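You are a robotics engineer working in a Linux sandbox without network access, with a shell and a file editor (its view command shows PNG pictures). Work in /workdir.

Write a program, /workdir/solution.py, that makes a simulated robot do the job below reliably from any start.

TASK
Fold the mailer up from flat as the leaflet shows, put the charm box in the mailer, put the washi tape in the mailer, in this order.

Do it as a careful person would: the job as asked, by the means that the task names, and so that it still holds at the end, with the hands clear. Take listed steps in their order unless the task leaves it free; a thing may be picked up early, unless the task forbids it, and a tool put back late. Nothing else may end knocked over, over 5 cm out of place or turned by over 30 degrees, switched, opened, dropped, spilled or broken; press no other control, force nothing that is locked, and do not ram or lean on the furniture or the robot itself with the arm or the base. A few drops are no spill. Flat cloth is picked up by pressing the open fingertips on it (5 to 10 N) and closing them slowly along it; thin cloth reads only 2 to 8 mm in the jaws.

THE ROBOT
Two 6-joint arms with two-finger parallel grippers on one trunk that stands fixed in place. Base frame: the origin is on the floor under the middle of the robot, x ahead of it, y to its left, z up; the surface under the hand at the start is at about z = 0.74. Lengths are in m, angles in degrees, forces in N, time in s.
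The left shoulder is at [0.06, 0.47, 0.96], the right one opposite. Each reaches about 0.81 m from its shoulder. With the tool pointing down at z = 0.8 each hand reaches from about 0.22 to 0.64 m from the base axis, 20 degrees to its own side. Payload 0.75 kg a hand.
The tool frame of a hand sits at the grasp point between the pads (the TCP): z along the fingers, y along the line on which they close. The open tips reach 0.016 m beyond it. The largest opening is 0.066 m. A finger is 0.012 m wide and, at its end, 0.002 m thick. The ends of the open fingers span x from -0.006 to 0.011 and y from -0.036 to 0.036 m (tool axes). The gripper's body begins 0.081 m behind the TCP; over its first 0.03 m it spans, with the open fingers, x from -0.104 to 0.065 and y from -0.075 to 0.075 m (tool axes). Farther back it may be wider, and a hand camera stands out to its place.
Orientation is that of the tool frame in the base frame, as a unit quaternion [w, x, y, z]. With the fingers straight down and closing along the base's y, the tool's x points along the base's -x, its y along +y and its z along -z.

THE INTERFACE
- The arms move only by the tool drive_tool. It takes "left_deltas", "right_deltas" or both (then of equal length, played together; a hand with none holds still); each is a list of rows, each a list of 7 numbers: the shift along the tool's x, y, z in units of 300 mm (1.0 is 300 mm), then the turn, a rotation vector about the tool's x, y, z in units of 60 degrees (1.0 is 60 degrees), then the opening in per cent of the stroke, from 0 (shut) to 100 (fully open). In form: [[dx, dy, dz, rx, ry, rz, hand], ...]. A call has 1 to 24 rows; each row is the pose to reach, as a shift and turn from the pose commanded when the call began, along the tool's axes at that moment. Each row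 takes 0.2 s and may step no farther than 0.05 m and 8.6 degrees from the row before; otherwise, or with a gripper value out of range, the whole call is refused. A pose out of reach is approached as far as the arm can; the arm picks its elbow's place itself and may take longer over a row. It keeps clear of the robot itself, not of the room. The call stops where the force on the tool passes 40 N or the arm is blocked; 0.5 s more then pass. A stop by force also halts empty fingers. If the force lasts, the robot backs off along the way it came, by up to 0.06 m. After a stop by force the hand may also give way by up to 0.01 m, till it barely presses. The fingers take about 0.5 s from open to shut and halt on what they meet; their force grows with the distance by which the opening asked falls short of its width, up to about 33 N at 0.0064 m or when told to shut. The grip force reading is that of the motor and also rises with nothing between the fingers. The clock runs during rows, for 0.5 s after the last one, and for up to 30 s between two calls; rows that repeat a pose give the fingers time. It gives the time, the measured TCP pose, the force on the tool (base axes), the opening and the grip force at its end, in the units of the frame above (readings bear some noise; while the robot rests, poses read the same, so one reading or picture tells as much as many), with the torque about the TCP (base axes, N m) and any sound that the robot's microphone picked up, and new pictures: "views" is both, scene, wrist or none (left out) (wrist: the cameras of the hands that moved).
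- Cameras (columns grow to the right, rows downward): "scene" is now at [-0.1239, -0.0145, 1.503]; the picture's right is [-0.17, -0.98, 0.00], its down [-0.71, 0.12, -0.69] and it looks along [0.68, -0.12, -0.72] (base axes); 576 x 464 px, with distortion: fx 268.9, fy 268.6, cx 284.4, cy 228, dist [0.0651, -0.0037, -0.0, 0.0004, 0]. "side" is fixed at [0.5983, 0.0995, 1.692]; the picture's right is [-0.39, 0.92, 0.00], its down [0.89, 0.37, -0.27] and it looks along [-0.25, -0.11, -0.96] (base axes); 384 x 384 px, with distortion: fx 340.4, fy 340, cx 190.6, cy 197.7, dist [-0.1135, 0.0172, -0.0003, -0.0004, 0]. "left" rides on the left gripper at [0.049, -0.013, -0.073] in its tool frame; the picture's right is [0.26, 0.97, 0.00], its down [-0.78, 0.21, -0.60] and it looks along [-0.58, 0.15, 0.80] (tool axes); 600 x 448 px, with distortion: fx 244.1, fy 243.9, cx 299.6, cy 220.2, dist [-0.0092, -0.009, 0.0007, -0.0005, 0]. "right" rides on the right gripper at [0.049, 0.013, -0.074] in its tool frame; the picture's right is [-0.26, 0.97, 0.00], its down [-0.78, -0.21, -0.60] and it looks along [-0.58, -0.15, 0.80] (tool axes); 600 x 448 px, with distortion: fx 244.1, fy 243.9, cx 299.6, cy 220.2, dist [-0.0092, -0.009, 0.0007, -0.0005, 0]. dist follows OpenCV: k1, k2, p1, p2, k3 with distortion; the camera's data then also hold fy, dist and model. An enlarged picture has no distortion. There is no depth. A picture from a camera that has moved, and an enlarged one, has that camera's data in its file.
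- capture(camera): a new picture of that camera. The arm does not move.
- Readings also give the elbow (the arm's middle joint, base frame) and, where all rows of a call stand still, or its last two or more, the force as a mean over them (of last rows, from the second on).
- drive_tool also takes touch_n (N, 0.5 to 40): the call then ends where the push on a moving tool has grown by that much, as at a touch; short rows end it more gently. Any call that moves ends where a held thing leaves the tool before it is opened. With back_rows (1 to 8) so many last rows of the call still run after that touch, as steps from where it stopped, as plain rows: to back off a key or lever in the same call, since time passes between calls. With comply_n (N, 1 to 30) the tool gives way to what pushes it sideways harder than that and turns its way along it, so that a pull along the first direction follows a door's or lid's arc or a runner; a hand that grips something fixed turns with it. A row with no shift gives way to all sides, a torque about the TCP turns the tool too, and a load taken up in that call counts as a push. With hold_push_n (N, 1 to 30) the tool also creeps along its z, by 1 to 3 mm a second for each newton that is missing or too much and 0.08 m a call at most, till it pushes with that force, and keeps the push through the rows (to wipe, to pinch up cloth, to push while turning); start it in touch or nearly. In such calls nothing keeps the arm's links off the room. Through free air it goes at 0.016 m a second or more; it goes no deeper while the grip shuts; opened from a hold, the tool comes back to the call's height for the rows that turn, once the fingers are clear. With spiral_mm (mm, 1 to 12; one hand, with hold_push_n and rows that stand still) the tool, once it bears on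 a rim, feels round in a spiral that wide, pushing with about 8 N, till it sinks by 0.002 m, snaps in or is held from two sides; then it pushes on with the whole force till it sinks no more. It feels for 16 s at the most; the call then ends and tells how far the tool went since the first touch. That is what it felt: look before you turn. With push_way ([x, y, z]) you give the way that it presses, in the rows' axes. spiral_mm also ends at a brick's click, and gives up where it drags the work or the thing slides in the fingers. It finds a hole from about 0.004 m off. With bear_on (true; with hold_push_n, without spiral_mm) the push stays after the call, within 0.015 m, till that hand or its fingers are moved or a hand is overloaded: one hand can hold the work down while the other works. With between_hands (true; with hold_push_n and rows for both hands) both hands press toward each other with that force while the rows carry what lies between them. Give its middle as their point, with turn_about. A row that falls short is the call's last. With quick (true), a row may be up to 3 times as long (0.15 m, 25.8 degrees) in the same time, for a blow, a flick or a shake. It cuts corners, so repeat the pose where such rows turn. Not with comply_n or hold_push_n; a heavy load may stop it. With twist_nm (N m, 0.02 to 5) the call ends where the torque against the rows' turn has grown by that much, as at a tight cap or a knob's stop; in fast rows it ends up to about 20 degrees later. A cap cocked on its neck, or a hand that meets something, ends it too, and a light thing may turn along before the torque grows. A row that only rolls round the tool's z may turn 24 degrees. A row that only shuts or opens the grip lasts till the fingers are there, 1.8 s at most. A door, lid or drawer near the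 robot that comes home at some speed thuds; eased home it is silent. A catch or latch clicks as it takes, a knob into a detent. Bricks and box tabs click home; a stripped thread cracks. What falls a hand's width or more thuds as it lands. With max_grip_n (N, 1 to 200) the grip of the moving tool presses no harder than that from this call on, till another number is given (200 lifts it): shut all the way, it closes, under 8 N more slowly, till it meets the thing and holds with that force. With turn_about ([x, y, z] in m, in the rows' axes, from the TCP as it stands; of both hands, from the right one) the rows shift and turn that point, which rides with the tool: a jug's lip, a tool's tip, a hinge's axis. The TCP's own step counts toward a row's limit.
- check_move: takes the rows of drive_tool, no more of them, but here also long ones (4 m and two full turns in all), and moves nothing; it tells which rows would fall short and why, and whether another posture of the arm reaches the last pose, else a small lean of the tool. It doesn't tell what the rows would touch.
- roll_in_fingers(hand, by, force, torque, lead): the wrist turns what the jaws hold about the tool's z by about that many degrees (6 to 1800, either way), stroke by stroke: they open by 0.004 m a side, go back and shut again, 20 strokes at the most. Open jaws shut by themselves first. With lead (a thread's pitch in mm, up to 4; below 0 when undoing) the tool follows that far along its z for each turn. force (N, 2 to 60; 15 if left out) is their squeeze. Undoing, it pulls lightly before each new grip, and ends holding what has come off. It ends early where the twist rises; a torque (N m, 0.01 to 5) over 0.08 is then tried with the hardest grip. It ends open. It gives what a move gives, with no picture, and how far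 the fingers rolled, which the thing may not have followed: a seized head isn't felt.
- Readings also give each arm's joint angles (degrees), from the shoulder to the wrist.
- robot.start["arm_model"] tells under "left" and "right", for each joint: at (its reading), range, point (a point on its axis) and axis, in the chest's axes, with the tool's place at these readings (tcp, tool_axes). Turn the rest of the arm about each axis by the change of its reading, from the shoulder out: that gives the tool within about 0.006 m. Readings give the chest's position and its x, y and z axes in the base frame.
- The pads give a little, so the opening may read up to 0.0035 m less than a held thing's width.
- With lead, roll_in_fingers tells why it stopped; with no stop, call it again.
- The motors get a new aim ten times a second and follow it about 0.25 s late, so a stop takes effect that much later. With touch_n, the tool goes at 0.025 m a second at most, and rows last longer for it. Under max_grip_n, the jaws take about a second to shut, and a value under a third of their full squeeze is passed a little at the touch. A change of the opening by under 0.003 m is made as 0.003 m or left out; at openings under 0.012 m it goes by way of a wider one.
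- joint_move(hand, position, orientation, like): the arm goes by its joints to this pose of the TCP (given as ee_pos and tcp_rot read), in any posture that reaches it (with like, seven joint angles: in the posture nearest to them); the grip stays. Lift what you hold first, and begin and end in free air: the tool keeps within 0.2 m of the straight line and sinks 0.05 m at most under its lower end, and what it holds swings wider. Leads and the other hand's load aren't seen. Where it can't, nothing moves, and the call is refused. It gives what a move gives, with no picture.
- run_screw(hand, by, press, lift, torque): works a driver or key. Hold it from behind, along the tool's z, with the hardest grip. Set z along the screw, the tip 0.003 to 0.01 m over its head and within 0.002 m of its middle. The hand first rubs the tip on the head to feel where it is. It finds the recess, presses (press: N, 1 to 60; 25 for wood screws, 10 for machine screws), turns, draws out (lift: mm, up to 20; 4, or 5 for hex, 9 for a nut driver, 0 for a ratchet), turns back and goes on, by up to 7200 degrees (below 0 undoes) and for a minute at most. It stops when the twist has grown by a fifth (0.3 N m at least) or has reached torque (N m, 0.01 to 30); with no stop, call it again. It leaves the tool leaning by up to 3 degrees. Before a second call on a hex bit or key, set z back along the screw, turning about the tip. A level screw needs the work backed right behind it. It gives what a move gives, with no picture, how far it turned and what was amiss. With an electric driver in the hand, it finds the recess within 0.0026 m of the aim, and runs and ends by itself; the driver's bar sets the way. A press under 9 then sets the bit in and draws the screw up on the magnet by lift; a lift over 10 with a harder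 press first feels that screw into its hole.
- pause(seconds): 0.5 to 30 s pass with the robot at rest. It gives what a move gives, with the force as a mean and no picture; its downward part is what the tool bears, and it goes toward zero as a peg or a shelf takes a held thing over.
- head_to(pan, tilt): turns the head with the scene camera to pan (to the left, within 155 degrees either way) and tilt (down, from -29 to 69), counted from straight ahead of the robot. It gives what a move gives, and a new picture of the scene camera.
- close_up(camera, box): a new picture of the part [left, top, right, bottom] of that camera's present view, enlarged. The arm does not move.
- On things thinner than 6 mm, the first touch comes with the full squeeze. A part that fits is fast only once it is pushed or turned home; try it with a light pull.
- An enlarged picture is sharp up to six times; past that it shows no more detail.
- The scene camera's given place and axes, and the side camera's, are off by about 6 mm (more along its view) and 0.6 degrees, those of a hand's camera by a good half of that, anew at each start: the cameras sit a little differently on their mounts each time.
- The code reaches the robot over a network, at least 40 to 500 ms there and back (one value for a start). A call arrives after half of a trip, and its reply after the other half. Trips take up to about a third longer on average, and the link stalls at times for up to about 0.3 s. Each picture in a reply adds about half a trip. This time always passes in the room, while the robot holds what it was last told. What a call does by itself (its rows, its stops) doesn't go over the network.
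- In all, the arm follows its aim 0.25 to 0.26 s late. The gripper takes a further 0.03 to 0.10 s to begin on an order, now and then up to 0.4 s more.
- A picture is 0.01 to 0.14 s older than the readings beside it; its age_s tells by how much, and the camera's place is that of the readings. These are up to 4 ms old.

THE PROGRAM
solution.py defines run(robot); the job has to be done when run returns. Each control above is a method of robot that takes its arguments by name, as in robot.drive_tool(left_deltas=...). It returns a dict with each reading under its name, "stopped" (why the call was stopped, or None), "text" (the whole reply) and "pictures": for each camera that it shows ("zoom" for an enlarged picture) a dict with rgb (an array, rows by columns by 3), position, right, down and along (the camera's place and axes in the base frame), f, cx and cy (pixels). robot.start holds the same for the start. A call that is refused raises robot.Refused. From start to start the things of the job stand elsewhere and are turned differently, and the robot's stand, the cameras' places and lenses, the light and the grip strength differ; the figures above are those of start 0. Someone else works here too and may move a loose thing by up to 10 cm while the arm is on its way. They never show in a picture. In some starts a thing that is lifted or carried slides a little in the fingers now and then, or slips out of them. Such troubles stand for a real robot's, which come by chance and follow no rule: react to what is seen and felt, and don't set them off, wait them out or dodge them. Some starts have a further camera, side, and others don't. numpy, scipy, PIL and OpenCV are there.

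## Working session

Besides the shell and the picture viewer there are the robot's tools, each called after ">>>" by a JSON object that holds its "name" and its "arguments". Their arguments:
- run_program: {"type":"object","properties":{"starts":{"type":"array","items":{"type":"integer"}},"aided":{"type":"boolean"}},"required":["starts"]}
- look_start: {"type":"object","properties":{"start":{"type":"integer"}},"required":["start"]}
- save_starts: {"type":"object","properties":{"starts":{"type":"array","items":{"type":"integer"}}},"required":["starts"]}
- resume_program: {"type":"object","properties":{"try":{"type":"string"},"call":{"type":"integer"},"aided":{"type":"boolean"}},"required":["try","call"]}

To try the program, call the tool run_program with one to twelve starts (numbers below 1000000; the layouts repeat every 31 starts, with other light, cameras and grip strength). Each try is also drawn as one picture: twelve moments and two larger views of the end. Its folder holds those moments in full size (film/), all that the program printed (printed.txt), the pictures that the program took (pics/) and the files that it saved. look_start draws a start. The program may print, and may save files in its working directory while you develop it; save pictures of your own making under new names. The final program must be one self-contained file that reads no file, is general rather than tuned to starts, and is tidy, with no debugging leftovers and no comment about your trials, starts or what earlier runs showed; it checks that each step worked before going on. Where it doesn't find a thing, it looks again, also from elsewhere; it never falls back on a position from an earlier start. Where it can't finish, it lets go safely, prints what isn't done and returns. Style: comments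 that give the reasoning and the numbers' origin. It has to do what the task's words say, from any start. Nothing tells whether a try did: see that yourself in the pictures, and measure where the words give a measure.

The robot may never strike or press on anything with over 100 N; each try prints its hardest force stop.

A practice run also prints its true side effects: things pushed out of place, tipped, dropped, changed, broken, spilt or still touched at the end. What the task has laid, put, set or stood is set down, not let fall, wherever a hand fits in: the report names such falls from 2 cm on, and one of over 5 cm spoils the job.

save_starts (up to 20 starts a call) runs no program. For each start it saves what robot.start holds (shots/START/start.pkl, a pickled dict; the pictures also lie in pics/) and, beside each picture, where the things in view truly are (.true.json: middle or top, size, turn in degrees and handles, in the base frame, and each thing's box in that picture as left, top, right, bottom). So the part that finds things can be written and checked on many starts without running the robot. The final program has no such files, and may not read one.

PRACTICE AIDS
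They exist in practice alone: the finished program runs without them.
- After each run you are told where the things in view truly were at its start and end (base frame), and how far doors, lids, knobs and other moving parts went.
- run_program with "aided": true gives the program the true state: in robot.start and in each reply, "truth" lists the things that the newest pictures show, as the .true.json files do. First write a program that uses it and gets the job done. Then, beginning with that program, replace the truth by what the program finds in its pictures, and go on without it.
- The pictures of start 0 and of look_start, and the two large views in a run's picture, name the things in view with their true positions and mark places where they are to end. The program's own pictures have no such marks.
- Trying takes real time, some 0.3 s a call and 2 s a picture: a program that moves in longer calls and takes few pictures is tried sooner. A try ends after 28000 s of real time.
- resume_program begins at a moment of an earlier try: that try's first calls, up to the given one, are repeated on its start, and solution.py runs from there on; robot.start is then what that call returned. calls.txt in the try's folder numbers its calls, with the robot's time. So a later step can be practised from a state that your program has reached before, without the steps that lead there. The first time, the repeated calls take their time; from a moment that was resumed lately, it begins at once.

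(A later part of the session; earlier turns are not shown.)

```bash
sed -n 521,1040p /workdir/solution.py
```

```text
    borders = [view.card_border(place, 150 if view.arm else 600) for view in every]
    # The spread of the errors as the robot's data give it: joints, hand camera, scene camera.
    spread = np.r_[np.tile(np.repeat([2.5 * DEG, 0.003, 0.35 * DEG], [6, 3, 3]), 2), np.repeat([0.006, 0.6 * DEG], 3),
                   0.05, 0.05, 10]

    def misfits(x):
        x = x * spread
        for arm, values in zip(arms, x[:24].reshape(2, 2, 6)):
            arm.offset, arm.mount = values
        for view in every:
            view.locate(view.arm.mount if view.arm else x[24:30])
        at = Place(place.x + x[30], place.y + x[31], place.yaw + x[32])
        return [outline_misfit(view, border, at) for view, border in zip(every, borders)], x[24:30], at

    def residuals(x, scale):
        # Points far off the outline (the leaflet's drawings) count little. A picture's points
        # share that posture's error of about 1.5 pixels, so together they count as a few.
        terms = [scale * np.sqrt(np.log1p((misfit / scale) ** 2)) * 0.2 for misfit in misfits(x)[0]]
        for (view, *_), seen in zip(hand_views, corners):
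            due = view.project(view.tcp + FINGER_CORNER * [[1, -1, 1], [1, 1, 1]] @ view.tool.T)
            terms.append((due - seen).ravel() / 1.5)
        return np.concatenate(terms + [x])

    x = np.zeros(len(spread))
    for scale in (30, 10, 3):
        x = least_squares(residuals, x, args=(scale,), ftol=1e-4, max_nfev=25).x
    misfit, scene_error, place = misfits(x)
    return scene_error, place, [np.mean(m < 4) if len(m) else 0.0 for m in misfit]



# ---------------------------------------------------------------- the mailer, folded in part

# The creases, with the range (degrees, up and inwards) in which each is looked for. A side
# wall's "curl" is the sum of its two upper creases: 180 when it is rolled over the ears.
CREASES = {**{("wall", side): (0, 130) for side in (BACK, FRONT)},
           **{("ear", side, end): (-90, 150) for side in (BACK, FRONT) for end in (LEFT, RIGHT)},
           **{("side", end): (0, 100) for end in (LEFT, RIGHT)},
           **{("curl", end): (0, 185) for end in (LEFT, RIGHT)}}


def slab(outline, creased):
    """A panel: its lower and upper face, and which edges are cut rather than creased."""
    faces = np.array([[(x, y, z) for x, y in outline] for z in (0, CARD)])
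    return faces, [i for i in range(len(outline)) if i not in creased]


def strip(x0, y0, x1, y1, creased):
    return slab([(-x0, y0), (x0, y0), (x1, y1), (-x1, y1)], creased)


# The panels of the back wall and the left end; the others are their mirror images.
FLOOR_PANEL = strip(WALL_CREASE, -SIDE_CREASE, WALL_CREASE, SIDE_CREASE, (0, 1, 2, 3))
WALL_PANEL = slab([(WALL_CREASE, -EAR_CREASE), (WALL_CREASE, EAR_CREASE), (0.129, EAR_CREASE), (0.129, -EAR_CREASE)],
                  (0, 1, 3))
EAR_PANEL = slab([(0.0694, EAR_CREASE), (0.127, EAR_CREASE), *QUARTER[3:7]], (0,))
OUTER_PANEL = strip(0.068, SIDE_CREASE, 0.068, SIDE_CREASE + OUTER, (0, 2))
RIM_PANEL = strip(0.064, SIDE_CREASE + OUTER, 0.064, SIDE_CREASE + OUTER + RIM, (0, 2))
INNER_PANEL = strip(0.064, SIDE_CREASE + OUTER + RIM, 0.061, SIDE_CREASE + OUTER + RIM + INNER, (0,))


def about_wall_crease(points, angle):
    """Points that ride on the back wall, when that is folded up by this angle."""
    pivot = np.array([WALL_CREASE, 0, CARD / 2])
    return (np.asarray(points) - pivot) @ turn(angle * DEG * Y) + pivot


def about_cross_crease(points, y, angle):
    """Points beyond a crease across the left end, when that is folded up by this angle."""
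    pivot = np.array([0, y, CARD / 2])
    return (np.asarray(points) - pivot) @ turn(-angle * DEG * X) + pivot


def on_ear(points, wall, ear):
    return about_wall_crease(about_cross_crease(points, EAR_CREASE, ear), wall)


def on_side_wall(points, *angles):
    """Points of the outer panel, the rim or the inner panel, by the number of angles given."""
    for y, angle in reversed(list(zip(np.cumsum([SIDE_CREASE, OUTER, RIM]), angles))):
        points = about_cross_crease(points, y, angle)
    return points


@dataclass
class Mailer:
    place: Place
    folds: dict         # the angle of each crease
    radius = 0.14

    def panels(self):
        """Faces and cut edges of all panels, in the mailer's frame."""
        result = [FLOOR_PANEL]
        for side in (BACK, FRONT):
            wall = self.folds["wall", side]
            result.append((about_wall_crease(WALL_PANEL[0], wall) * [side, 1, 1], WALL_PANEL[1]))
            for end in (LEFT, RIGHT):
                result.append((on_ear(EAR_PANEL[0], wall, self.folds["ear", side, end]) * [side, end, 1], EAR_PANEL[1]))
        for end in (LEFT, RIGHT):
            angles = [self.folds["side", end]] + [self.folds["curl", end] / 2] * 2
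            for n, (faces, cuts) in enumerate((OUTER_PANEL, RIM_PANEL, INNER_PANEL), 1):
                result.append((on_side_wall(faces, *angles[:n]) * [1, end, 1], cuts))
        return result

    def changed(self, name, by):
        """A copy with one coordinate of the place, or one crease, changed by that much."""
        if name in self.folds:
            return self.folded({name: float(np.clip(self.folds[name] + by, *CREASES[name]))})
        return Mailer(self.place.changed(name, by), self.folds)

    def folded(self, folds):
        return Mailer(self.place, {**self.folds, **folds})


def drawn(panels, place, view):
    """Which pixels show teal faces. The cameras look down, so high panels are drawn last."""
    mask = np.zeros(view.size[::-1], np.uint8)
    axes, eye = place.axes, place.from_base(view.origin)
    for faces, cuts in sorted(panels, key=lambda panel: panel[0][..., 2].max()):
        pixels = fine_pixels(view.project(faces @ axes.T + [place.x, place.y, TABLE]))
        for i in cuts:
            j = (i + 1) % faces.shape[1]
            cv2.fillConvexPoly(mask, pixels[[0, 0, 1, 1], [i, j, j, i]], 0, shift=4)
        upper_is_seen = (eye - faces[0, 0]) @ (faces[1, 0] - faces[0, 0]) > 0
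        cv2.fillConvexPoly(mask, pixels[int(upper_is_seen)], 1, shift=4)
    return mask


def climb(score, model, creases=(), sizes=(8, 3, 1)):
    """Change place and creases, in steps of so many mm, for as long as the score grows."""
    best = score(model)
    for size in sizes:
        steps = {"x": 0.001 * size, "y": 0.001 * size, "yaw": 0.001 * size / model.radius / DEG,
                 **dict.fromkeys(creases, 2 * size)}
        better = True
        while better:
            better = False
            for name, step in steps.items():
                for trial in (model.changed(name, step), model.changed(name, -step)):
                    value = score(trial)
                    if value > best:
                        model, best, better = trial, value, True
                        break
    return model


def variants(mailer, crease):
    """The mailer with that crease at any angle, and the panels beyond it as they are or in a usual state."""
    name, which, *_ = crease
    beyond = {"wall": [{("ear", which, end): angle for end in (LEFT, RIGHT)} for angle in (-25, 0, 90)],
              "side": [{("curl", which): angle} for angle in (10, 90, 180)]}.get(name, [])
    return [mailer] + [mailer.folded({crease: angle, **rest})
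                       for angle in np.arange(*CREASES[crease], 6.0) for rest in [{}] + beyond]


def fit_mailer(views, guesses, creases=None):
    """The mailer that covers the most teal and the least table, and the share that stays wrong.

    Each guess has its place fitted. Where creases are given, they are tried through their whole
    range, and the others near their guess.
    """
    evidence = [(np.clip((view.teal - 0.08) / 0.15, -1, 1) * ~view.robot_mask()).astype(np.float32) for view in views]

    def cover(mailer):
        panels = mailer.panels()
        return sum(seen.ravel() @ drawn(panels, mailer.place, view).ravel() for view, seen in zip(views, evidence))

    def refined(guess):
        def score(mailer):      # a crease that the pictures tell little about stays as it was guessed
            return cover(mailer) - 2 * sum(abs(mailer.folds[crease] - guess.folds[crease]) for crease in CREASES)

        mailer = climb(cover, guess, sizes=(24, 8, 3, 1))
        if creases is None:
            return mailer
        for free, sizes in ((creases, (3, 1)), (CREASES, (1, 0.4))):
            for crease in creases:
                mailer = max(variants(mailer, crease), key=score)
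            mailer = climb(score, mailer, free, sizes)
        return mailer

    mailer = max(map(refined, guesses), key=cover)
    mask, seen = drawn(mailer.panels(), mailer.place, views[0]) > 0, evidence[0]
    _, patches = cv2.connectedComponents((seen > 0).astype(np.uint8))
    card = np.isin(patches, patches[mask & (seen > 0)])
    wrong = without_slivers((card & ~mask) | (mask & (seen < 0)), 4)
    return mailer, wrong.sum() / max((card & mask).sum(), 1)


# ---------------------------------------------------------------- the things to pack

@dataclass(frozen=True)
class Kind:
    """Size and colour of a thing, measured in enlarged pictures."""
    name: str
    width: float
    thickness: float
    is_round: bool
    coloured: float     # how much of its thickness, from the top, differs from the table in tint
    tint: tuple         # how much bluer and greener than the table that part is


CHARM_BOX = Kind("charm box", 0.05, 0.026, False, 0.012, (0.14, 0.04))      # the lid is cream
WASHI_TAPE = Kind("washi tape", 0.044, 0.02, True, 0.02, (-0.7, -0.03))     # yellow


@dataclass
class Thing:
    """A thing that lies flat or, after a fall, stands on its edge with its faces towards its y."""
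    kind: Kind
    place: Place
    on_edge: bool = False
    radius = 0.03

    @property
    def height(self):
        return self.kind.width if self.on_edge else self.kind.thickness

    @property
    def grip_width(self):
        return self.kind.thickness if self.on_edge else self.kind.width

    def changed(self, name, by):
        return replace(self, place=self.place.changed(name, by))

    def drawn(self, view, whole=False):
        """Which pixels show its coloured part, or the whole of it."""
        kind = self.kind
        rim = polar(np.arange(0, 360, 15)).T if kind.is_round else np.array([(1, 1), (1, -1), (-1, -1), (-1, 1)])
        depth = kind.thickness if whole or self.on_edge else kind.coloured
        points = np.array([(*corner, kind.thickness / 2 - down)
                           for corner in rim * kind.width / 2 for down in (0, depth)])
        points = self.place.to_base((points[:, [0, 2, 1]] if self.on_edge else points) + Z * self.height / 2)
        mask = np.zeros(view.size[::-1], np.uint8)
        return cv2.fillConvexPoly(mask, cv2.convexHull(fine_pixels(view.project(points))), 1, shift=4)


def bare_or_card(view, bluer, greener):
    """The bare table's tint varies by about 0.03, in shade by twice that."""
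    return ((np.abs(bluer) < 0.1) & (np.abs(greener) < 0.08)) | grow(view.teal > 0.2, 3)


def find_thing(view, kind, near=None):
    """The patch of the thing's colour that is most like its outline; None where there is none."""
    bluer, greener = view.tint()
    robot = grow(without_slivers(view.robot_mask() & (bluer > -0.25), 5), 3)    # the tape's dark inside is yellow
    strength = np.where(robot | (view.teal > 0.08) | (np.abs(greener - kind.tint[1]) > 0.15), 0, bluer / kind.tint[0])
    ground = bare_or_card(view, bluer, greener) & ~robot
    best, found = 0.75, None
    # Shade shifts the tints a little, so patches are cut out at several levels.
    for level in (0.45, 0.25, 0.7):
        closed = cv2.morphologyEx((strength > level).astype(np.uint8), cv2.MORPH_CLOSE, np.ones((3, 3)))
        coloured = without_slivers(closed, 3)
        for contour in cv2.findContours(coloured.astype(np.uint8), cv2.RETR_EXTERNAL, cv2.CHAIN_APPROX_NONE)[0]:
            x, y, _ = view.on_level(contour[:, 0].mean(0, keepdims=True), kind.thickness * 0.6)[0][0]
            on_table = 0.15 < x < 0.78 and abs(y) < 0.7
            if len(contour) < 40 or not on_table or (near and near.distance(Place(x, y), 0) > 0.13):
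                continue
            outline = cv2.convexHull(contour) if kind.is_round else contour     # a ring may be broken
            patch = (cv2.drawContours(np.zeros(coloured.shape, np.uint8), [outline], 0, 1, cv2.FILLED) > 0) & ~robot
            if not 0.5 < patch.sum() / max(Thing(kind, Place(x, y)).drawn(view).sum(), 1) < 2:
                continue
            # It must stand out from what is round it, and that must be table or mailer.
            band = grow(patch, 8) & ~grow(patch, 4)
            if ground[band].mean() < 0.4 or np.median(strength[patch]) - np.median(strength[band & ground]) < 0.5:
                continue
            # The robot may hide a part of it, and so may a wall of the mailer.
            evidence = np.select([patch, robot, view.teal > 0.08], [1, 0, -0.25], -1).astype(np.float32).ravel()

            def score(thing):
                return evidence @ thing.drawn(view).ravel()

            for on_edge in (False, True):
                thing = max((Thing(kind, Place(x, y, yaw), on_edge) for yaw in range(-90, 90, 15)), key=score)
                thing = climb(score, thing, sizes=(4, 1.5, 0.5))
                likeness = score(thing) / patch.sum() - 0.06 * on_edge      # lying flat is far likelier
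                if likeness > best:
                    best, found = likeness, thing
    return found


class Room:
    """Where the table is bare, but for the mailer and the movable things, in a scene picture."""
    CELL = 0.004

    def __init__(self, view, movable):
        bare = bare_or_card(view, *view.tint())
        for thing in movable:
            bare |= grow(thing.drawn(view, whole=True), 4)
        self.x, self.y = np.meshgrid(np.arange(0.2, 0.72, self.CELL), np.arange(-0.62, 0.62, self.CELL), indexing="ij")
        pixels = view.project(np.dstack([self.x, self.y, np.full_like(self.x, TABLE)])).astype(np.float32)
        # Slivers are marks on the table. What is out of view counts as taken.
        taken = cv2.remap(without_slivers(~bare, 4).astype(np.uint8), pixels, None, cv2.INTER_NEAREST, borderValue=1)
        self.clearance = self.CELL * cv2.distanceTransform(1 - taken, cv2.DIST_L2, 5)

    def around(self, points):
        """How far these points are from the nearest obstacle or edge."""
        cells = np.round((np.asarray(points)[..., :2] - [self.x[0, 0], self.y[0, 0]]) / self.CELL).astype(int)
        cells = np.clip(cells, 0, np.array(self.x.shape) - 1)
        return self.clearance[cells[..., 0], cells[..., 1]]


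# ---------------------------------------------------------------- looking

BASE = Place()
HANDS_UP = ((0.4, 0.25), (0.35, 0.45), (0.3, 0.2))     # x and outward y; each hides other parts of the table
# Postures for the calibration pictures, spread like those of the folds: the fingertips' x and
# outward y from the blank's middle, their height, and the hand's turn. Inner and outer ones
# alternate, so that with the right hand one step ahead the two stay apart.
SURVEY = [(-0.05, 0.21, 0.16, jaws_along, 25, 0), (-0.06, 0.12, 0.10, jaws_along, 10, 10),
          (-0.07, 0.21, 0.10, jaws_along, 40, 5), (-0.02, 0.10, 0.09, jaws_along, 35, 5),
          (-0.07, 0.22, 0.09, jaws_along, 5, 0), (0.03, 0.14, 0.10, jaws_along, 45, -10),
          (0.04, 0.21, 0.09, jaws_across, 0, 10), (0.06, 0.13, 0.10, jaws_across, 25, -12),
          (0.00, 0.20, 0.18, jaws_across, 5, 0), (0.00, 0.10, 0.09, jaws_across, 15, 0),
          (-0.06, 0.20, 0.10, jaws_across, 25, 8), (-0.04, 0.13, 0.12, jaws_across, 10, -10)]


class Eyes:
    """Takes the pictures, and keeps what they last showed of the mailer."""

    def __init__(self, rig):
        self.rig = rig
        self.scene_error = np.zeros(6)
        self.mailer = None
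        # The head stays like this from here on, so that one correction serves all its pictures.
        self.scene = View(rig.note(rig.robot.head_to(pan=0, tilt=55))["pictures"]["scene"], self.scene_error)

    def zoom(self, middle, half_x, half_y):
        """An enlarged scene picture of the table round that place."""
        corners = self.scene.project([(middle.x + x, middle.y + y, TABLE)
                                      for x in (-half_x, half_x) for y in (-half_y, half_y)])
        low, high = np.clip([corners.min(0), corners.max(0)], 0, self.scene.size - 1).astype(int)
        reply = self.rig.note(self.rig.robot.close_up(camera="scene", box=np.r_[low, high].tolist()))
        return View(reply["pictures"]["zoom"], self.scene_error)

    def from_hands(self, place, paths):
        """Move the hands and take their cameras' pictures there."""
        pictures = self.rig.move(place, paths, step=0.04, wait=1, views="wrist")["pictures"]
        return [View(pictures[arm.name], arm.mount, arm) for arm in map(self.rig.arms.get, paths)]

    def raise_hands(self, x=0.4, y=0.25):
        """Both hands so high that the scene camera sees the table under them."""
        self.rig.move(BASE, {hand: [Aim((x, y * hand, 0.27), jaws_along(hand, 10), STROKE, swing=True)]
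                             for hand in (LEFT, RIGHT)}, step=0.04)

    def overview(self):
        return self.zoom(Place(0.45, 0), 0.3, 0.5)

    def see_blank(self):
        """A scene picture of the flat blank, and its place."""
        for x, y in HANDS_UP:
            self.raise_hands(x, y)
            place = teal_patch(self.overview())
            view = place and self.zoom(place, 0.24, 0.3)
            place = view and find_blank(view)
            if place:
                return view, place
        raise GiveUp("no flat mailer is to be seen")

    def calibrate(self):
        """Correct arms and cameras by pictures of the blank, which must lie still meanwhile."""
        for _ in range(3):
            view, place = self.see_blank()
            middle = Place(np.clip(place.x, 0.42, 0.46), np.clip(place.y, -0.04, 0.04))
            pairs = []
            for i in range(len(SURVEY)):
                paths = {}
                for hand in (LEFT, RIGHT):
                    x, y, z, jaws, lean, pitch = SURVEY[(i + (hand == RIGHT)) % len(SURVEY)]
                    paths[hand] = [Aim((x, y * hand, z), jaws(hand, lean, pitch), STROKE, swing=True)]
                pairs.append(self.from_hands(middle, paths))
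            error, place, shares = calibrate(list(zip(*pairs)), view, place)
            if np.percentile(shares, 10) > 0.7:
                self.scene_error = error
                self.scene.locate(error)
                self.mailer = Mailer(place, dict.fromkeys(CREASES, 0.0))
                for arm in self.rig.arms.values():
                    arm.q = arm.q + arm.offset
                return
            for arm in self.rig.arms.values():
                arm.offset, arm.mount = np.zeros(6), np.zeros(6)
        raise GiveUp("the pictures of the flat mailer do not agree")

    def look(self, outcomes=()):
        """Fit the mailer anew. Each outcome gives angles that the creases worked on may now have.

        From the head a lying and a standing long wall look much alike, so the hands look
        along the mailer from both ends as well.
        """
        creases = [crease for crease in CREASES if crease[0] == "wall" or any(crease in each for each in outcomes)]
        guesses = [self.mailer] + [self.mailer.folded(outcome) for outcome in outcomes]
        for attempt in range(4):
            place = self.mailer.place
            station = Place(np.clip(place.x, 0.36, 0.52), np.clip(place.y, -0.1, 0.1), np.clip(place.yaw, -15, 15))
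            views = self.from_hands(station, {
                hand: [Aim((0, 0.2 * hand, 0.14 + 0.02 * attempt), jaws_across(hand, 20, 10), STROKE, swing=True)]
                for hand in (LEFT, RIGHT)})
            self.mailer, wrong = fit_mailer([self.zoom(place, 0.17, 0.27)] + views, guesses, creases)
            if wrong < 0.02 and self.mailer.place.distance(place) < 0.06:
                return
            guesses = [Mailer(self.mailer.place, guess.folds) for guess in guesses] + [self.mailer]
            if wrong >= 0.02:
                creases = list(CREASES)
        if wrong > 0.1:
            raise GiveUp("the mailer's shape cannot be made out")

    def glance(self):
        """The mailer in a new scene picture, its folds taken as they were."""
        return fit_mailer([self.zoom(self.mailer.place, 0.17, 0.27)], [self.mailer])[0]

    def confirm(self, tolerance=0.006):
        """A last glance before a hand comes down on the mailer, as someone may have moved it."""
        if self.glance().place.distance(self.mailer.place) > tolerance:
            raise Moved("the mailer has been moved")

    def locate(self):
        """Follow the finished mailer to wherever it is now."""
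        for _ in range(4):
            last, self.mailer = self.mailer, self.glance()
            if self.mailer.place.distance(last.place) < 0.02:
                break
        return self.mailer

    def search(self):
        """Pictures of the table from ever more places. Only a hand can see behind the mailer's walls."""
        for x, y in HANDS_UP:
            self.raise_hands(x, y)
            yield self.overview()
            for middle in (0.35, -0.35, 0):
                yield self.zoom(Place(0.45, middle), 0.3, 0.3)
        place = self.mailer.place
        for hand in (LEFT, RIGHT):
            # The hand's camera looks forwards, so the hand stays on the near side of what it is to see.
            for x, y in ((place.x - 0.04, place.y * hand), (0.3, 0.3), (0.42, 0.3), (0.42, 0.48), (0.5, 0.1)):
                yield from self.from_hands(BASE, {hand: [
                    Aim((x, y * hand, 0.18), jaws_along(hand, 15, -10), STROKE, swing=True)]})
            self.raise_hands()

    def find(self, kind):
        for view in self.search():
            thing = find_thing(view, kind)
            if thing and not view.arm:
                thing = find_thing(self.zoom(thing.place, 0.15, 0.2), kind, thing.place)
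            if thing:
                if view.arm:
                    self.raise_hands()
                return thing
        raise GiveUp(f"the {kind.name} is not to be seen")


# ---------------------------------------------------------------- folding

HOLD = 14           # presses the floor down firmly enough against any of the folds
CURLED = 45         # a side wall curled by more than this has been rolled before
LIFTED = 12         # under a wall that is raised by this much a finger fits
PINCHED = 0.0008    # shut jaws read 1.9 mm on the card, and 0 where they have missed it


def rest_after(peak):
    """A crease gives elastically for some 14 degrees and keeps about 0.62 of the rest."""
    return 0.62 * (peak - 14)


def side_wall_point(outer, curl, along):
    """y and z of a point in the middle of the inner panel's card, so far from its crease."""
    rim = min(0.85 * curl, 97) if outer >= 90 else curl / 2     # the first crease gives first
    return [SIDE_CREASE, CARD / 2] + OUTER * polar(outer) + RIM * polar(outer + rim) + along * polar(outer + curl)


def on_inner_panel(end, outer, curl, along, lean, gap=0.0, push=0.0):
    """The inner finger on the outside of a side wall's inner panel."""
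    normal = polar(outer + curl - 90)
    y, z = side_wall_point(outer, curl, along) + CARD / 2 * normal
    return Aim((0, end * y, z), jaws_along(end, lean), gap, -end, (0, -end * push * normal[0], -push * normal[1]))


def astride(end, gap, z=0.014, press=0.0):
    """A finger on either side of a rolled side wall."""
    return Aim((0, end * (SIDE_CREASE - RIM / 2), z), jaws_along(end, 0), gap, push=(0, 0, -press), squeeze=gap < 0.012)


def raised(aim, by):
    return replace(aim, tip=aim.tip + by * Z)


def above(aim):
    """The aim, lifted clear of standing walls."""
    return replace(raised(aim, max(HOVER - aim.tip[2], 0) + 0.01), swing=True)


class Folder:
    """The single folds, in the mailer's frame. One hand works while the other holds the mailer down.

    Each takes the number of attempts made at it before, and returns the outcomes to look for.
    """

    def __init__(self, rig, eyes):
        self.rig, self.eyes = rig, eyes
        self.hand = self.spot = self.holder_axes = None
        self.clicks = Counter()     # heard at each end since its side wall was last rolled

    def held(self, z=CARD, press=HOLD, pull=(0, 0)):
        """An aim for the holder; pull meets the worker's push, so that the mailer stays put."""
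        return Aim((*self.spot, z), self.holder_axes, push=(*pull, -press))

    def work(self, path, holder=None, **options):
        """Move the worker, and the holder if it has a path. Returns the worker's arm."""
        paths = {self.hand: path, -self.hand: holder} if holder else {self.hand: path}
        heard = self.rig.clicks
        try:
            self.rig.move(self.eyes.mailer.place, paths, **options)
        finally:
            self.clicks[self.hand] += self.rig.clicks - heard
        return self.rig.arms[self.hand]

    def hover(self, hand, first, holder):
        """Bring the worker and the holder over their first aims, and make sure of the mailer."""
        self.hand = hand
        self.work([above(first)], [above(holder)], step=0.04)
        self.eyes.confirm()
```

```bash
sed -n 1041,1574p /workdir/solution.py
```

```text
    def begin(self, hand, first, spot, lean):
        """Put the holder on that spot of the floor, and the worker at its first aim."""
        self.spot, self.holder_axes = (spot[0], -hand * spot[1]), jaws_along(-hand, lean, 5)
        self.hover(hand, first, self.held(press=0))
        self.work([raised(first, 0.04), raised(first, 0.008), first],
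                  [self.held(0.04, 0), self.held(0.011, 0), self.held(press=0), self.held()], step=0.02)

    def end(self):
        """Lift the holder off."""
        path = [self.held(press=0), self.held(HOVER + 0.02, 0)]
        self.rig.move(self.eyes.mailer.place, {-self.hand: path}, step=0.03)

    def drag(self, goal, attempt):
        """Slide the mailer to that place with both shut hands, on side walls that still lie or else on the floor."""
        start, folds = self.eyes.mailer.place, self.eyes.mailer.folds
        spots = {hand: (0.15, 20) if folds["side", hand] < 30 else (0.07, 10) for hand in (LEFT, RIGHT)}

        def both(z, press=0, swing=False):
            return {hand: [Aim((0, y * hand, z), jaws_across(hand, lean, 10), push=(0, 0, -press), swing=swing)]
                    for hand, (y, lean) in spots.items()}

        self.rig.move(start, both(HOVER, swing=True), step=0.04)
        self.eyes.confirm()
        self.rig.move(start, both(0.02), step=0.03)
        touch = CARD + 0.0025       # a leaning finger touches with its corner
        self.rig.move(start, both(touch), step=0.008)
        self.rig.move(start, both(touch, 6 + attempt))
        # The soft arms trail by about 8 mm under the table's friction.
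        beyond = start.towards(goal, 1 + 0.008 / max(start.distance(goal), 0.016))
        self.rig.move(beyond, both(touch, 6 + attempt), step=0.01)
        self.rig.move(goal, {hand: path + both(HOVER)[hand] for hand, path in both(0.012).items()}, step=0.03)
        self.eyes.mailer = Mailer(goal, folds)
        return []

    def lift_ear(self, side, attempt):
        """A lying long wall gives no hold, so its left ear is raised as a handle.

        The outer finger's pad pushes on the ear's cut edge and takes it along by friction. The pad
        meets the edge almost squarely, leaning just enough to keep the other finger off the card.
        """
        top = 44

        def aim(angle, out=0.0, up=0.0, push=0.0, down=0.0):
            y, z = [EAR_CREASE + out, up] + EAR_LENGTH * polar(angle)
            return Aim((0.093 * side, y, z), jaws_along(LEFT, 9), 0.056, LEFT, (0, -push, -down))

        def push_through(path, **options):
            return self.work(path, [self.held(pull=(0, -each.push[1] / 2)) for each in path], **options)

        self.begin(LEFT, aim(0, 0.008), (0.093 * side, 0.05), 35)
        # The tip bears on the table, or it would ride up over the thin edge.
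        push = 4.5
        arm = push_through([aim(0, 0.008, down=4), aim(0, down=4), aim(0, push=push, down=4)], step=0.005)
        # The joints' friction takes an unknown part of the push; the gripper's motor feels the rest.
        while arm.grip_force < 4 and push < 9:
            push += min(2, 0.9 * (4.5 - arm.grip_force))
            push_through([aim(0, push=push, down=4)])
        # Slowly at first, while the pad overlaps the edge least. As the ear rises, less push is needed.
        push_through([aim(angle, push=push * max(0.55, 1 - 0.8 * polar(angle)[1]))
                      for angle in (0, 2, 4, 6, 9, 12, 15, 18, 21, 24, 28, 32, 36, 40, top)], step=0.012, wait=1)
        self.work([aim(33, 0.009), aim(26, 0.02), aim(26, 0.025, 0.04), aim(0, 0.01, HOVER + 0.02)], [self.held()])
        self.end()
        return [{("ear", side, LEFT): rest_after(top)}]

    def crank_wall(self, side, attempt):
        """Pinch the raised ear at 45 degrees, where it is stiff, and lever the long wall up by it."""
        axes = jaws_along(LEFT, 45, -10 if side == BACK else 20)    # the pitch keeps the wrist in its range
        ear, top = self.eyes.mailer.folds["ear", side, LEFT], 58

        def under(y):   # half way between the table, on which the tip would jam, and the ear's edge
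            return Aim((0.1 * side, y, EAR_LENGTH / 2 * polar(max(ear, 16))[1]), axes, 0.034, LEFT)

        def gripping(angle, gap=CARD, along=0.028, lift=0.0):
            return Aim(on_ear((0.1, EAR_CREASE + along, CARD / 2), angle, 45) * [side, 1, 1],
                       turn(-side * angle * DEG * Y) @ axes, gap, 0,
                       (-side * lift * polar(angle)[1], 0, lift * polar(angle)[0]), squeeze=gap == CARD)

        self.begin(LEFT, under(0.182), (-0.015 * side, 0.05), 35)
        self.work([under(0.146)], step=0.012)
        angle = 0
        if self.work([gripping(0)], step=0.008, wait=2).opening > PINCHED:
            angle = rest_after(top) + 3
            path = [gripping(a, lift=min(a / 3.5, 4)) for a in (7, 14, 25, 35, 45, top)]
            self.work(path + [gripping(angle)], step=0.01)
        self.work([gripping(angle, 0.04), gripping(angle, 0.04), gripping(angle, 0.04, 0.14)], step=0.02)
        self.end()
        return [{("wall", side): rest_after(top), ("ear", side, LEFT): 22}]

    def flatten_ear(self, side, attempt):
        """Press the ear back, or it would be folded under when its wall is pushed over."""
        wall = self.eyes.mailer.folds["wall", side]

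        def on(ear, up=0.0, press=0.0):
            tip = on_ear((0.088, EAR_CREASE + 0.05, CARD), wall, ear) * [side, 1, 1] + Z * up
            return Aim(tip, jaws_along(LEFT, 10, 5), push=(0, 0, -press))

        self.begin(LEFT, on(self.eyes.mailer.folds["ear", side, LEFT], 0.006), (-0.015 * side, 0.05), 35)
        self.work([on(10), on(-3 - 2 * attempt, press=1.5), on(10), on(10, 0.09)], step=0.015)
        self.end()
        return [{("wall", side): wall - 7, ("ear", side, LEFT): 8}]

    def fold_wall(self, side, attempt):
        """Push the long wall over as far as it goes, about 160 degrees: it springs back upright."""
        rest = self.eyes.mailer.folds["wall", side]

        def at(x, z, pitch=0.0, push=0.0, angle=0.0):
            """The outer finger, measured from the crease, pushing square to a wall at that angle."""
            return Aim((side * (WALL_CREASE + x), 0.04, CARD / 2 + z), jaws_across(LEFT, 25, -side * pitch),
                       0.045, side, (-side * push * polar(angle)[1], 0, push * polar(angle)[0]))

        def on_edge(angle, below, push):    # the pad, pitched under the wall, slides on its edge
            x, z = WALL_HEIGHT * polar(angle)
            return at(x - below * np.tan(8 * DEG) + 0.001, max(z - below, 0.008), 12, push, angle)

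        def on_face(angle, push, radius=0.05):
            return at(*(radius * polar(angle) + CARD / 2 * polar(angle - 90)), 0, push, angle + 10 * (angle > 90))

        def push_through(path, **options):
            self.work(path, [self.held(pull=(-aim.push[0] / 2, 0)) for aim in path], **options)

        if rest < 65:
            path = [at(WALL_HEIGHT + 0.012, 0.008, 12), on_edge(rest, 0.019, 0)]
            path += [on_edge(*step) for step in ((40, 0.019, 1.5), (55, 0.018, 3), (70, 0.015, 3.3)) if step[0] > rest]
        else:
            path = [on_face(rest - 18, 0)]
        self.begin(LEFT, path[0], (-0.015 * side, 0.05), 35)
        path += [on_face(88, 3.5), on_face(102, 4), on_face(112, 5.5)]
        # The ears bind on the side walls and give way in jerks, so the last part is pushed twice. There the
        # worker itself presses the mailer down, and the holder eases off so as not to be stopped by the jerks.
        last = [on_face(135, 6, 0.054), on_face(145, 9, 0.054), on_face(152, 13, 0.054),
                on_face(157, 17 + min(attempt, 2), 0.054)]
        for lead in (path, [on_face(122, 2), on_face(110, 1)]):
            push_through(lead + [on_face(122, 5)], step=0.012)
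            try:
                self.work(last, [self.held(press=7)], step=0.005, wait=2)
                self.work([on_face(147, 4, 0.054)])
            except Blocked as stop:
                # A stop takes the holder off. It goes back first, or the wall's spring would shove the mailer away.
                print(f"fold_wall: {stop}")
                self.rig.move(self.eyes.mailer.place, {RIGHT: [self.held(press=0), self.held()]}, step=0.008)
        self.work([on_face(130, 2.5), on_face(105, 1), on_face(85, 0), on_face(70, 0), on_face(78, 0, 0.115)],
                  [self.held()], step=0.02)
        self.end()
        # The ears are bent outwards on the way, as they meet the side walls.
        return [{("wall", side): wall, ("ear", side, LEFT): ear, ("ear", side, RIGHT): ear}
                for wall, ear in ((88, -38), (75, -5))]

    def tuck_ear(self, side, end, attempt):
        """Swing the ear in and pinch it flat against its wall: it springs back square to it."""
        rest = self.eyes.mailer.folds["ear", side, end]
        outer, inner = side * end, -side * end      # the fingers outside and inside the long wall

        def at(x, y, gap, finger, z=0.014, push=(0, 0)):
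            return Aim((side * x, end * y, z), jaws_across(end, 30), gap, finger, (side * push[0], end * push[1], 0))

        def on(ear, gap, finger, radius, push=1.5):
            # The finger is 11 mm wide, so its near corner touches the ear.
            cos, sin = polar(ear)
            return at(WALL_CREASE - radius * sin + CARD / 2 * cos,
                      EAR_CREASE + radius * cos + CARD / 2 * sin + 0.0048 * np.clip(ear / 15, -1, 1),
                      gap, finger, push=(-push * cos, -push * sin))

        # The outer finger brings the ear in over the floor; the inner one then folds it on against the wall.
        behind = at(0.028, 0.155, STROKE, inner)
        if rest < 55:
            self.begin(end, at(0.122, 0.128, STROKE, outer), (0, 0.06), 10)
            self.work([on(-50, STROKE, outer, 0.038, 0), on(-30, STROKE, outer, 0.038), on(0, 0.055, outer, 0.038)]
                      + [on(ear, 0.045, outer, 0.038) for ear in (25, 50, 75, 95, 115)], step=0.015)
            self.work([on(90, 0.045, outer, 0.038, 0), on(55, 0.045, outer, 0.038, 0),
                       at(0.04, 0.155, STROKE, outer, 0.085), at(0.028, 0.155, STROKE, inner, 0.085), behind])
        else:
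            self.begin(end, behind, (0, 0.06), 10)
        path = [on(ear, gap, inner, 0.042) for ear, gap in ((95, STROKE), (120, 0.055), (140, 0.04), (155, 0.028))]
        self.work([on(70, STROKE, inner, 0.042, 0)] + path, step=0.015)
        self.work([replace(at(WALL_CREASE - CARD, 0.07, 0.008, 0), squeeze=True)], step=0.015, wait=2)
        path = [on(ear, gap, inner, 0.042, 0) for ear, gap in ((140, 0.04), (115, STROKE), (85, STROKE))]
        self.work([at(WALL_CREASE - CARD, 0.07, 0.03, 0), *path, at(0.025, 0.125, STROKE, inner, HOVER)], step=0.02)
        self.end()
        return [{("ear", side, end): 93}]

    def lift_side_wall(self, end, attempt):
        """Tilt the mailer by its front wall till a finger gets under the side wall, and bend that up."""
        x, z = [WALL_CREASE, CARD / 2] + 0.036 * polar(self.eyes.mailer.folds["wall", FRONT])
        far_end = -end * SIDE_CREASE * Y

        def gripping(gap=CARD, tilt=0.0, press=0.0):
            tilted = turn(end * tilt * DEG * X)
            return Aim(far_end + tilted @ ((-x, -end * 0.02, z) - far_end), tilted @ jaws_across(-end, 20), gap,
                       push=(0, 0, -press), squeeze=gap == CARD)

        outside, under = (Aim((0, end * y, 0.008), jaws_along(end, 35)) for y in (0.256, 0.222))
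        self.hover(end, outside, gripping(0.04))
        self.work([raised(outside, 0.03), outside], [raised(gripping(0.04), 0.035), gripping(0.04)], step=0.02)
        self.work([outside], [gripping()], wait=2)
        if self.rig.arms[-end].opening > PINCHED:
            # Six degrees raise the side wall's edge by 36 mm; the rest makes up for the arm's sag.
            self.work([outside, under], [raised(gripping(tilt=6), 0.008 + 0.002 * attempt)], step=0.008)
            self.work([on_inner_panel(end, outer, 20, 0.035, 35, push=1.2) for outer in (20, 35, 50)],
                      [gripping(press=4), gripping(press=8)], step=0.012)
        self.work([raised(outside, 0.045), raised(outside, 0.045), above(outside)],
                  [gripping(press=4), gripping(), gripping(0.04), gripping(0.04), above(gripping(0.04))], step=0.02)
        return [{("side", end): rest_after(50), ("curl", end): 6}]

    def roll_side_wall(self, end, attempt):
        """Stand the side wall up, roll it over the ears, and lock it."""
        rest, curled = self.eyes.mailer.folds["side", end], max(20, self.eyes.mailer.folds["curl", end])
        on = partial(on_inner_panel, end)

        def behind(outer, lean=45, gap=0.0):
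            """The outer finger on the outside of the outer panel."""
            y, z = [SIDE_CREASE, CARD / 2] + 0.052 * polar(outer) + 0.003 * polar(outer - 90)
            return Aim((0, end * y, z), jaws_along(end, lean), gap, end)

        under = [Aim((0, end * y, 0.012), jaws_along(end, 35)) for y in (0.252, 0.215)]
        if curled < CURLED:
            # The jaws open as the wall curls, so that the outer finger passes about 1 cm outside it.
            path = [on(outer, curled, 0.035, 35, 0, 1.2) for outer in (20, 35, 50, 65, 80, 90) if outer > rest - 8]
            path += [on(90, 50, 0.038, 30, 0.054, 3), on(90, 75, 0.042, 25, 0.064, 3),
                     on(90, 100, 0.046, 18, 0.064, 1)]
        else:
            # A push on the inner panel would only curl it more. So the wall is stood up by its outer
            # panel, and then the inner finger opens over its top.
            path = [*map(behind, (14, 28, 48, 70)), behind(70, 50, 0.058), behind(80, 35, 0.058),
                    on(90, 100, 0.046, 18, 0.058)]
        path += [on(90, 120, 0.05, 10, 0.056), on(90, 140, 0.05, 8, 0.046), on(90, 148, 0.052, 4, 0.04),
                 on(90, 155, 0.054, 0, 0.032)]
        self.clicks[end] = 0
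        self.begin(end, under[0], (0, 0.045), 14)
        self.work(under + path, step=0.014)
        return self.clinch(end)

    def clinch(self, end):
        """Pinch the rolled wall shut, and slide the pinch down: that draws the tabs into their slots."""
        arm = self.rig.arms[end]
        # The tabs scrape over the floor and may jam; each new pinch takes them farther.
        for _ in range(4):
            self.work([astride(end, 0.01)], step=0.01, wait=4, max_grip_n=200)
            for press in (10, 15, 20, 25):
                # The two walls and the ears between them read 8.5 mm.
                if 0.006 < arm.opening < 0.0115 and self.clicks[end] < 2:
                    self.work([astride(end, 0.01, press=press)], wait=2, max_grip_n=14)
            self.work([astride(end, 0.01)])
            if self.clicks[end] >= 2 or arm.opening < 0.006:
                break
            self.work([astride(end, max(arm.opening + 0.004, 0.014))], wait=2)
        # Wide open, the jaws cannot take a wall along that springs back.
< truncated lines 247-261 >

def gripping_axes(yaw, tilt):
    """The jaws close along the y of that yaw. A tilt about this line keeps the pads flat on the thing."""
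    return turn(yaw * DEG * Z) @ turn(tilt * DEG * Y) @ DOWN


def beyond_walls(mailer, points):
    """How far points lie outside the walls of the folded mailer; below zero inside."""
    return (np.abs(mailer.place.from_base(points)[..., :2]) - [WALL_CREASE, SIDE_CREASE - RIM / 2]).max(-1)


class Carrier:
    """Picks a thing up and sets it down."""

    def __init__(self, rig, eyes):
        self.rig, self.eyes = rig, eyes

    def elbow_room(self, room, place, yaw):
        """A cost for how near the open fingers, and less so the gripper's body, come to other things."""
        frame = Place(place.x, place.y, yaw)
        fingers = frame.to_base([(0, y, 0) for y in (-0.06, -0.045, -0.035, 0.035, 0.045, 0.06)])
        clearance = room.around(fingers)
        if self.eyes.mailer.folds["wall", BACK] > 45:
            clearance = np.minimum(clearance, np.abs(beyond_walls(self.eyes.mailer, fingers)))
        body = room.around(frame.to_base([(0.104, 0, 0), (-0.09, 0, 0), (0, 0.08, 0), (0, -0.08, 0)]))
        return 3000 * max(0, 0.025 - clearance.min()) + 3 * np.sum(body < 0.01)

    def choose_grip(self, arm, thing, goal, room, keep_yaw):
        """The yaw of the jaws at the thing and at the goal, and their tilt."""
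        def strain(place, yaw, tilt):
            leeway = min(arm.leeway(place.to_base(Z * z), gripping_axes(yaw, tilt)) for z in (GRIP_HEIGHT, HOVER))
            return 4 * max(0, 6 - leeway) + 0.03 * abs((yaw + 45 * arm.hand + 180) % 360 - 180)

        spacing = 180 if thing.on_edge else 30 if thing.kind.is_round else 90
        options = []
        for yaw in thing.place.yaw + np.arange(0, 360, spacing):
            cramped = self.elbow_room(room, thing.place, yaw)
            for goal_yaw in (yaw,) if keep_yaw else (goal.yaw, goal.yaw + 180):
                cost = cramped + keep_yaw * self.elbow_room(room, goal, yaw)
                options += [(cost + strain(thing.place, yaw, tilt) + strain(goal, goal_yaw, tilt) + 0.5 * abs(tilt),
                             yaw, goal_yaw, tilt) for tilt in range(-30, 31, 5)]
        return min(options)[1:]

    def carry(self, thing, goal, room, lift, level=0.0):
        """Take the thing, lifted by so much, to the goal, and set it down on that level.

        Into the mailer the jaws close along the goal's y; on the table the thing is not turned.
        """
        hand = LEFT if thing.place.y + goal.y > 0 else RIGHT
        arm = self.rig.arms[hand]
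        yaw, goal_yaw, tilt = self.choose_grip(arm, thing, goal, room, keep_yaw=not level)

        def go(place, yaw, heights, gap, squeeze=False, swing=False, **options):
            axes = gripping_axes(yaw, tilt)
            path = [Aim((place.x, place.y, z), axes, gap, squeeze=squeeze, swing=swing) for z in heights]
            self.rig.move(BASE, {hand: path}, **options)

        def sight(place, yaw, z):
            aim = Aim((place.x, place.y, z), gripping_axes(yaw, tilt), min(STROKE, width + 0.03))
            return find_thing(self.eyes.from_hands(BASE, {hand: [aim]})[0], thing.kind, place)

        # The hand's own camera has the last word, as the thing may have been moved meanwhile.
        width = thing.grip_width
        go(thing.place, yaw, (HOVER + 0.03,), STROKE, swing=True, step=0.04)
        seen = sight(thing.place, yaw, HOVER - 0.015)
        if not seen or seen.on_edge != thing.on_edge or seen.place.distance(thing.place, 0) > 0.025:
            raise Moved(f"the {thing.kind.name} is not under the hand")
        if thing.on_edge or not thing.kind.is_round:
            yaw += (seen.place.yaw - yaw + 45) % 90 - 45
        at = seen.place
        seen = sight(at, yaw, thing.height + 0.015)
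        if seen and seen.place.distance(at, 0) > 0.008:
            raise Moved(f"the {thing.kind.name} is not between the fingers")
        low = GRIP_HEIGHT + CARD * (level and beyond_walls(self.eyes.mailer, at.to_base(Z)) < 0)
        go(at, yaw, (low,), min(STROKE, width + 0.03), step=0.012)
        go(at, yaw, (low,), width, squeeze=True, wait=5, max_grip_n=GRIP)
        if abs(arm.opening - width) > 0.007:
            raise Moved(f"the fingers have missed the {thing.kind.name}")
        try:
            go(at, yaw, (low + 0.01, low + lift), width, squeeze=True, carrying=True, step=0.02)
            go(goal, goal_yaw, (low + lift,), width, squeeze=True, swing=bool(level), carrying=True)
            if level:
                self.eyes.confirm(0.01)
            go(goal, goal_yaw, (level + GRIP_HEIGHT + 0.01, level + GRIP_HEIGHT - 0.001), width, squeeze=True,
               carrying=True, step=0.012, wait=2)
            if abs(arm.opening - width) > 0.007:
                raise Moved(f"the {thing.kind.name} has slipped out")
        except (Blocked, Moved):
            if arm.opening > width - 0.007:     # still held: back to where it stood, rather than let it fall
                here = Place(*arm.fingertip()[:2])
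                present_yaw = goal_yaw if here.distance(goal, 0) < here.distance(at, 0) else yaw
                go(here, present_yaw, (low + lift,), width, squeeze=True)
                go(at, yaw, (low + lift,), width, squeeze=True, swing=True)
                go(at, yaw, (low,), width, squeeze=True, step=0.012, wait=2)
            raise
        go(goal, goal_yaw, (level + GRIP_HEIGHT,), width + 0.011, wait=3, max_grip_n=200)
        go(goal, goal_yaw, (thing.height + 0.01, HOVER + 0.02), width + 0.011, step=0.02)


# ---------------------------------------------------------------- the job

# The arms reach round the back wall only with the mailer near them, and round everything else
# only with it a little farther off. Found by tracing the joints through the folds.
STATIONS = {BACK: Place(0.397, 0.012, 6), FRONT: Place(0.457, 0, -6)}
# x and y ranges, in the mailer's frame, of the blank and of where a hand comes as low as the things.
BLANK_AREA = [((-0.13, 0.13), (-0.168, 0.168)), ((-0.068, 0.068), (-0.243, 0.243))]
HAND_AREA = {BACK: [((0.06, 0.16), (0.1, 0.31))],
             FRONT: [((-0.18, -0.07), (0.1, 0.31)), ((-0.02, 0.02), (-0.3, 0.3))]}
# Where the things go in the mailer; the jaws close along these y, which keeps the fingers off
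# the walls and off the first thing.
SPOTS = {CHARM_BOX: Place(0, 0.028, 0), WASHI_TAPE: Place(0, -0.045, 90)}
ATTEMPTS = 7


def points_in(areas, place):
    return place.to_base([(x, y, 0) for xs, ys in areas for x in np.linspace(*xs, 14) for y in np.linspace(*ys, 40)])


class Job:
    def __init__(self, robot):
        self.rig = Rig(robot)
        self.eyes = Eyes(self.rig)
        self.folder = Folder(self.rig, self.eyes)
        self.carrier = Carrier(self.rig, self.eyes)
        self.stations = STATIONS
        self.attempts = Counter()

    def count(self, name, *which):
        """The number of earlier attempts at this; gives up after too many."""
        self.attempts[(name, *which)] += 1
        if self.attempts[(name, *which)] > ATTEMPTS:
            raise GiveUp(f"{ATTEMPTS} attempts to {name.replace('_', ' ')} have failed")
        return self.attempts[(name, *which)] - 1

    def withdraw(self):
        """Let go and draw back along the fingers. The lower hand goes last, as it may hold the mailer down."""
        for arm in sorted(self.rig.arms.values(), key=lambda arm: -arm.fingertip()[2]):
            tip, tool = BASE.from_base(arm.fingertip()), arm.forward(arm.reading + arm.offset)[1]
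            back = tip - 0.04 * tool[:, 2]
            gap = min(STROKE, arm.opening + 0.012) if arm.opening > 0.001 else 0.0
            path = [Aim(point, tool, gap) for point in (tip, tip, tip, back, back + Z * max(0, HOVER + 0.03 - back[2]))]
            with suppress(Blocked):
                self.rig.move(BASE, {arm.hand: path}, step=0.02, max_grip_n=200)

    def choose_stations(self):
        """Shift the work sideways where that keeps it clear of a thing that must stay."""
        things = [self.eyes.find(kind) for kind in SPOTS]
        room = Room(self.eyes.overview(), things)

        def clearance(stations):    # beside the mailer; in front it may overhang the table's edge
            points = np.vstack([points_in(BLANK_AREA + HAND_AREA[side], place) for side, place in stations.items()])
            return min(room.around(points[points[:, 0] > 0.38]).min(), 0.012)

        self.stations = max(({side: place.changed("y", by) for side, place in STATIONS.items()}
                             for by in (0, 0.01, -0.01, 0.02, -0.02)), key=clearance)

    def make_room(self):
        """Set the things to pack aside where the blank will sweep or a hand come near them."""
        stops = [self.eyes.mailer.place, self.stations[BACK], self.stations[FRONT]]
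        sweep = [a.towards(b, part) for a, b in zip(stops, stops[1:]) for part in np.linspace(0, 1, 5)]
        points = [points_in(BLANK_AREA, place) for place in sweep]
        points += [points_in(HAND_AREA[side], place) for side, place in self.stations.items()]
        area = cKDTree(np.vstack(points)[:, :2])
        for kind in SPOTS:
            reach = kind.width * (0.5 if kind.is_round else 0.71) + 0.012
            while area.query((thing := self.eyes.find(kind)).place.point)[0] < reach:
                self.count("set aside the " + kind.name)
                room = Room(self.eyes.overview(), [thing])
                spots = np.c_[room.x.ravel(), room.y.ravel()]
                in_reach = spots[:, 0] < 0.58
                spots = spots[in_reach & (area.query(spots)[0] > reach + 0.012) & (room.around(spots) > 0.07)]
                if not len(spots):
                    print(f"There is no room to set the {kind.name} aside.")
                    break
                spot = spots[np.argmin(np.linalg.norm(spots - thing.place.point, axis=1))]
                free = room.around(np.linspace(thing.place.point, spot, 20)).min() > 0.04
                self.attempt(self.carrier.carry, thing, Place(*spot), room, 0.012 if free else 0.05)

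    def attempt(self, action, *arguments):
        """The action's result, or else the trouble that has ended it."""
        try:
            return action(*arguments)
        except (Blocked, Moved) as trouble:
            print(f"{action.__name__}: {trouble}")
            self.withdraw()
            return trouble

    def next_for_wall(self, side):
        """The next fold for a long wall, with its arguments; None once the wall stands."""
        folds, folder = self.eyes.mailer.folds, self.folder
        wall, ear = folds["wall", side], folds["ear", side, LEFT]
        # A wall that leans out holds its ears up in the way of the side walls; some degrees do no harm.
        if wall > 88 - 1.5 * self.attempts["fold_wall", side]:
            return None
        if wall < LIFTED:
            return folder.lift_ear if ear < 14 else folder.crank_wall, side
        return folder.flatten_ear if ear > 13 and wall < 65 else folder.fold_wall, side

    def next_for_ends(self):
        """The next fold for the ears and side walls; None once both ends are locked."""
        folds, folder = self.eyes.mailer.folds, self.folder
        for end in (LEFT, RIGHT):
            for side in (BACK, FRONT):
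                if folds["ear", side, end] < 75 and folds["side", end] < 30:
                    return folder.tuck_ear, side, end
        for end in (LEFT, RIGHT):
            if folds["side", end] < LIFTED and folds["curl", end] < CURLED:
                return folder.lift_side_wall, end
            if folds["side", end] < 72:     # unless it is caught inside, a rolled wall springs back to 50 degrees
                return folder.roll_side_wall, end
            if folder.clicks[end] < 2 and self.attempts["lock_side_wall", end] < 3:
                return folder.lock_side_wall, end
        return None

    def fold_until_done(self, choose, station):
        """Make the fold that the pictures call for, and look again, till there is none."""
        self.make_room()
        self.eyes.look()
        while step := choose():
            fold, *arguments = step
            mailer, drags = self.eyes.mailer, ("drag", *arguments, fold.__name__)
            sides = [mailer.folds["side", end] for end in (LEFT, RIGHT)]
            # A drag presses a lifted side wall flat again, and with both up two hands don't fit on the mailer.
            slack = 0.018 + 0.006 * self.attempts[drags] + 0.02 * any(LIFTED <= side < 30 for side in sides)
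            if mailer.place.distance(station) > slack and min(sides) < 30:
                outcomes = self.attempt(self.folder.drag, station, self.count(*drags))
            else:
                outcomes = self.attempt(fold, *arguments, self.count(fold.__name__, *arguments))
            if isinstance(outcomes, Blocked):       # anything may have happened, or a thing lies in the way
                self.eyes.look([mailer.folds])
                self.make_room()
            self.eyes.look([] if isinstance(outcomes, Exception) else outcomes)

    def fold(self):
        self.eyes.calibrate()
        self.choose_stations()
        for side in (BACK, FRONT):
            self.fold_until_done(partial(self.next_for_wall, side), self.stations[side])
        self.fold_until_done(self.next_for_ends, self.stations[FRONT])
        for end in (LEFT, RIGHT):
            if self.folder.clicks[end] < 2:
                print(f"The {HAND_NAME[end]} side wall stays rolled, but not both its tabs were heard to click.")

    def pack(self, kind):
        """Carry the thing into the mailer, till a picture shows it there."""
        set_down = False
        while True:
            thing = self.eyes.find(kind)
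            mailer = self.eyes.locate()
            inside = -beyond_walls(mailer, thing.place.to_base(Z))
            # A thing that has fallen in is set down properly, unless it lies too near a wall for the fingers.
            if inside > 0.008 and (set_down or inside < 0.045):
                return
            self.count("pack the " + kind.name)
            goal = Place(*mailer.place.to_base((*SPOTS[kind].point, 0))[:2], mailer.place.yaw + SPOTS[kind].yaw)
            room = Room(self.eyes.overview(), [thing])
            set_down = not self.attempt(self.carrier.carry, thing, goal, room, OVER_WALLS, CARD)


def run(robot):
    job = Job(robot)
    steps = [("fold the mailer", job.fold)] + [(f"put the {kind.name} in", partial(job.pack, kind)) for kind in SPOTS]
    for number, (_, step) in enumerate(steps):
        try:
            step()
        except (GiveUp, Blocked, robot.Refused) as trouble:
            print(f"Stopped: {trouble}. Not done: {', '.join(name for name, _ in steps[number:])}.")
            with suppress(Blocked, robot.Refused):
                job.withdraw()
                job.eyes.raise_hands()
            return
    print("The mailer is folded, and the charm box and the washi tape are in it.")
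```

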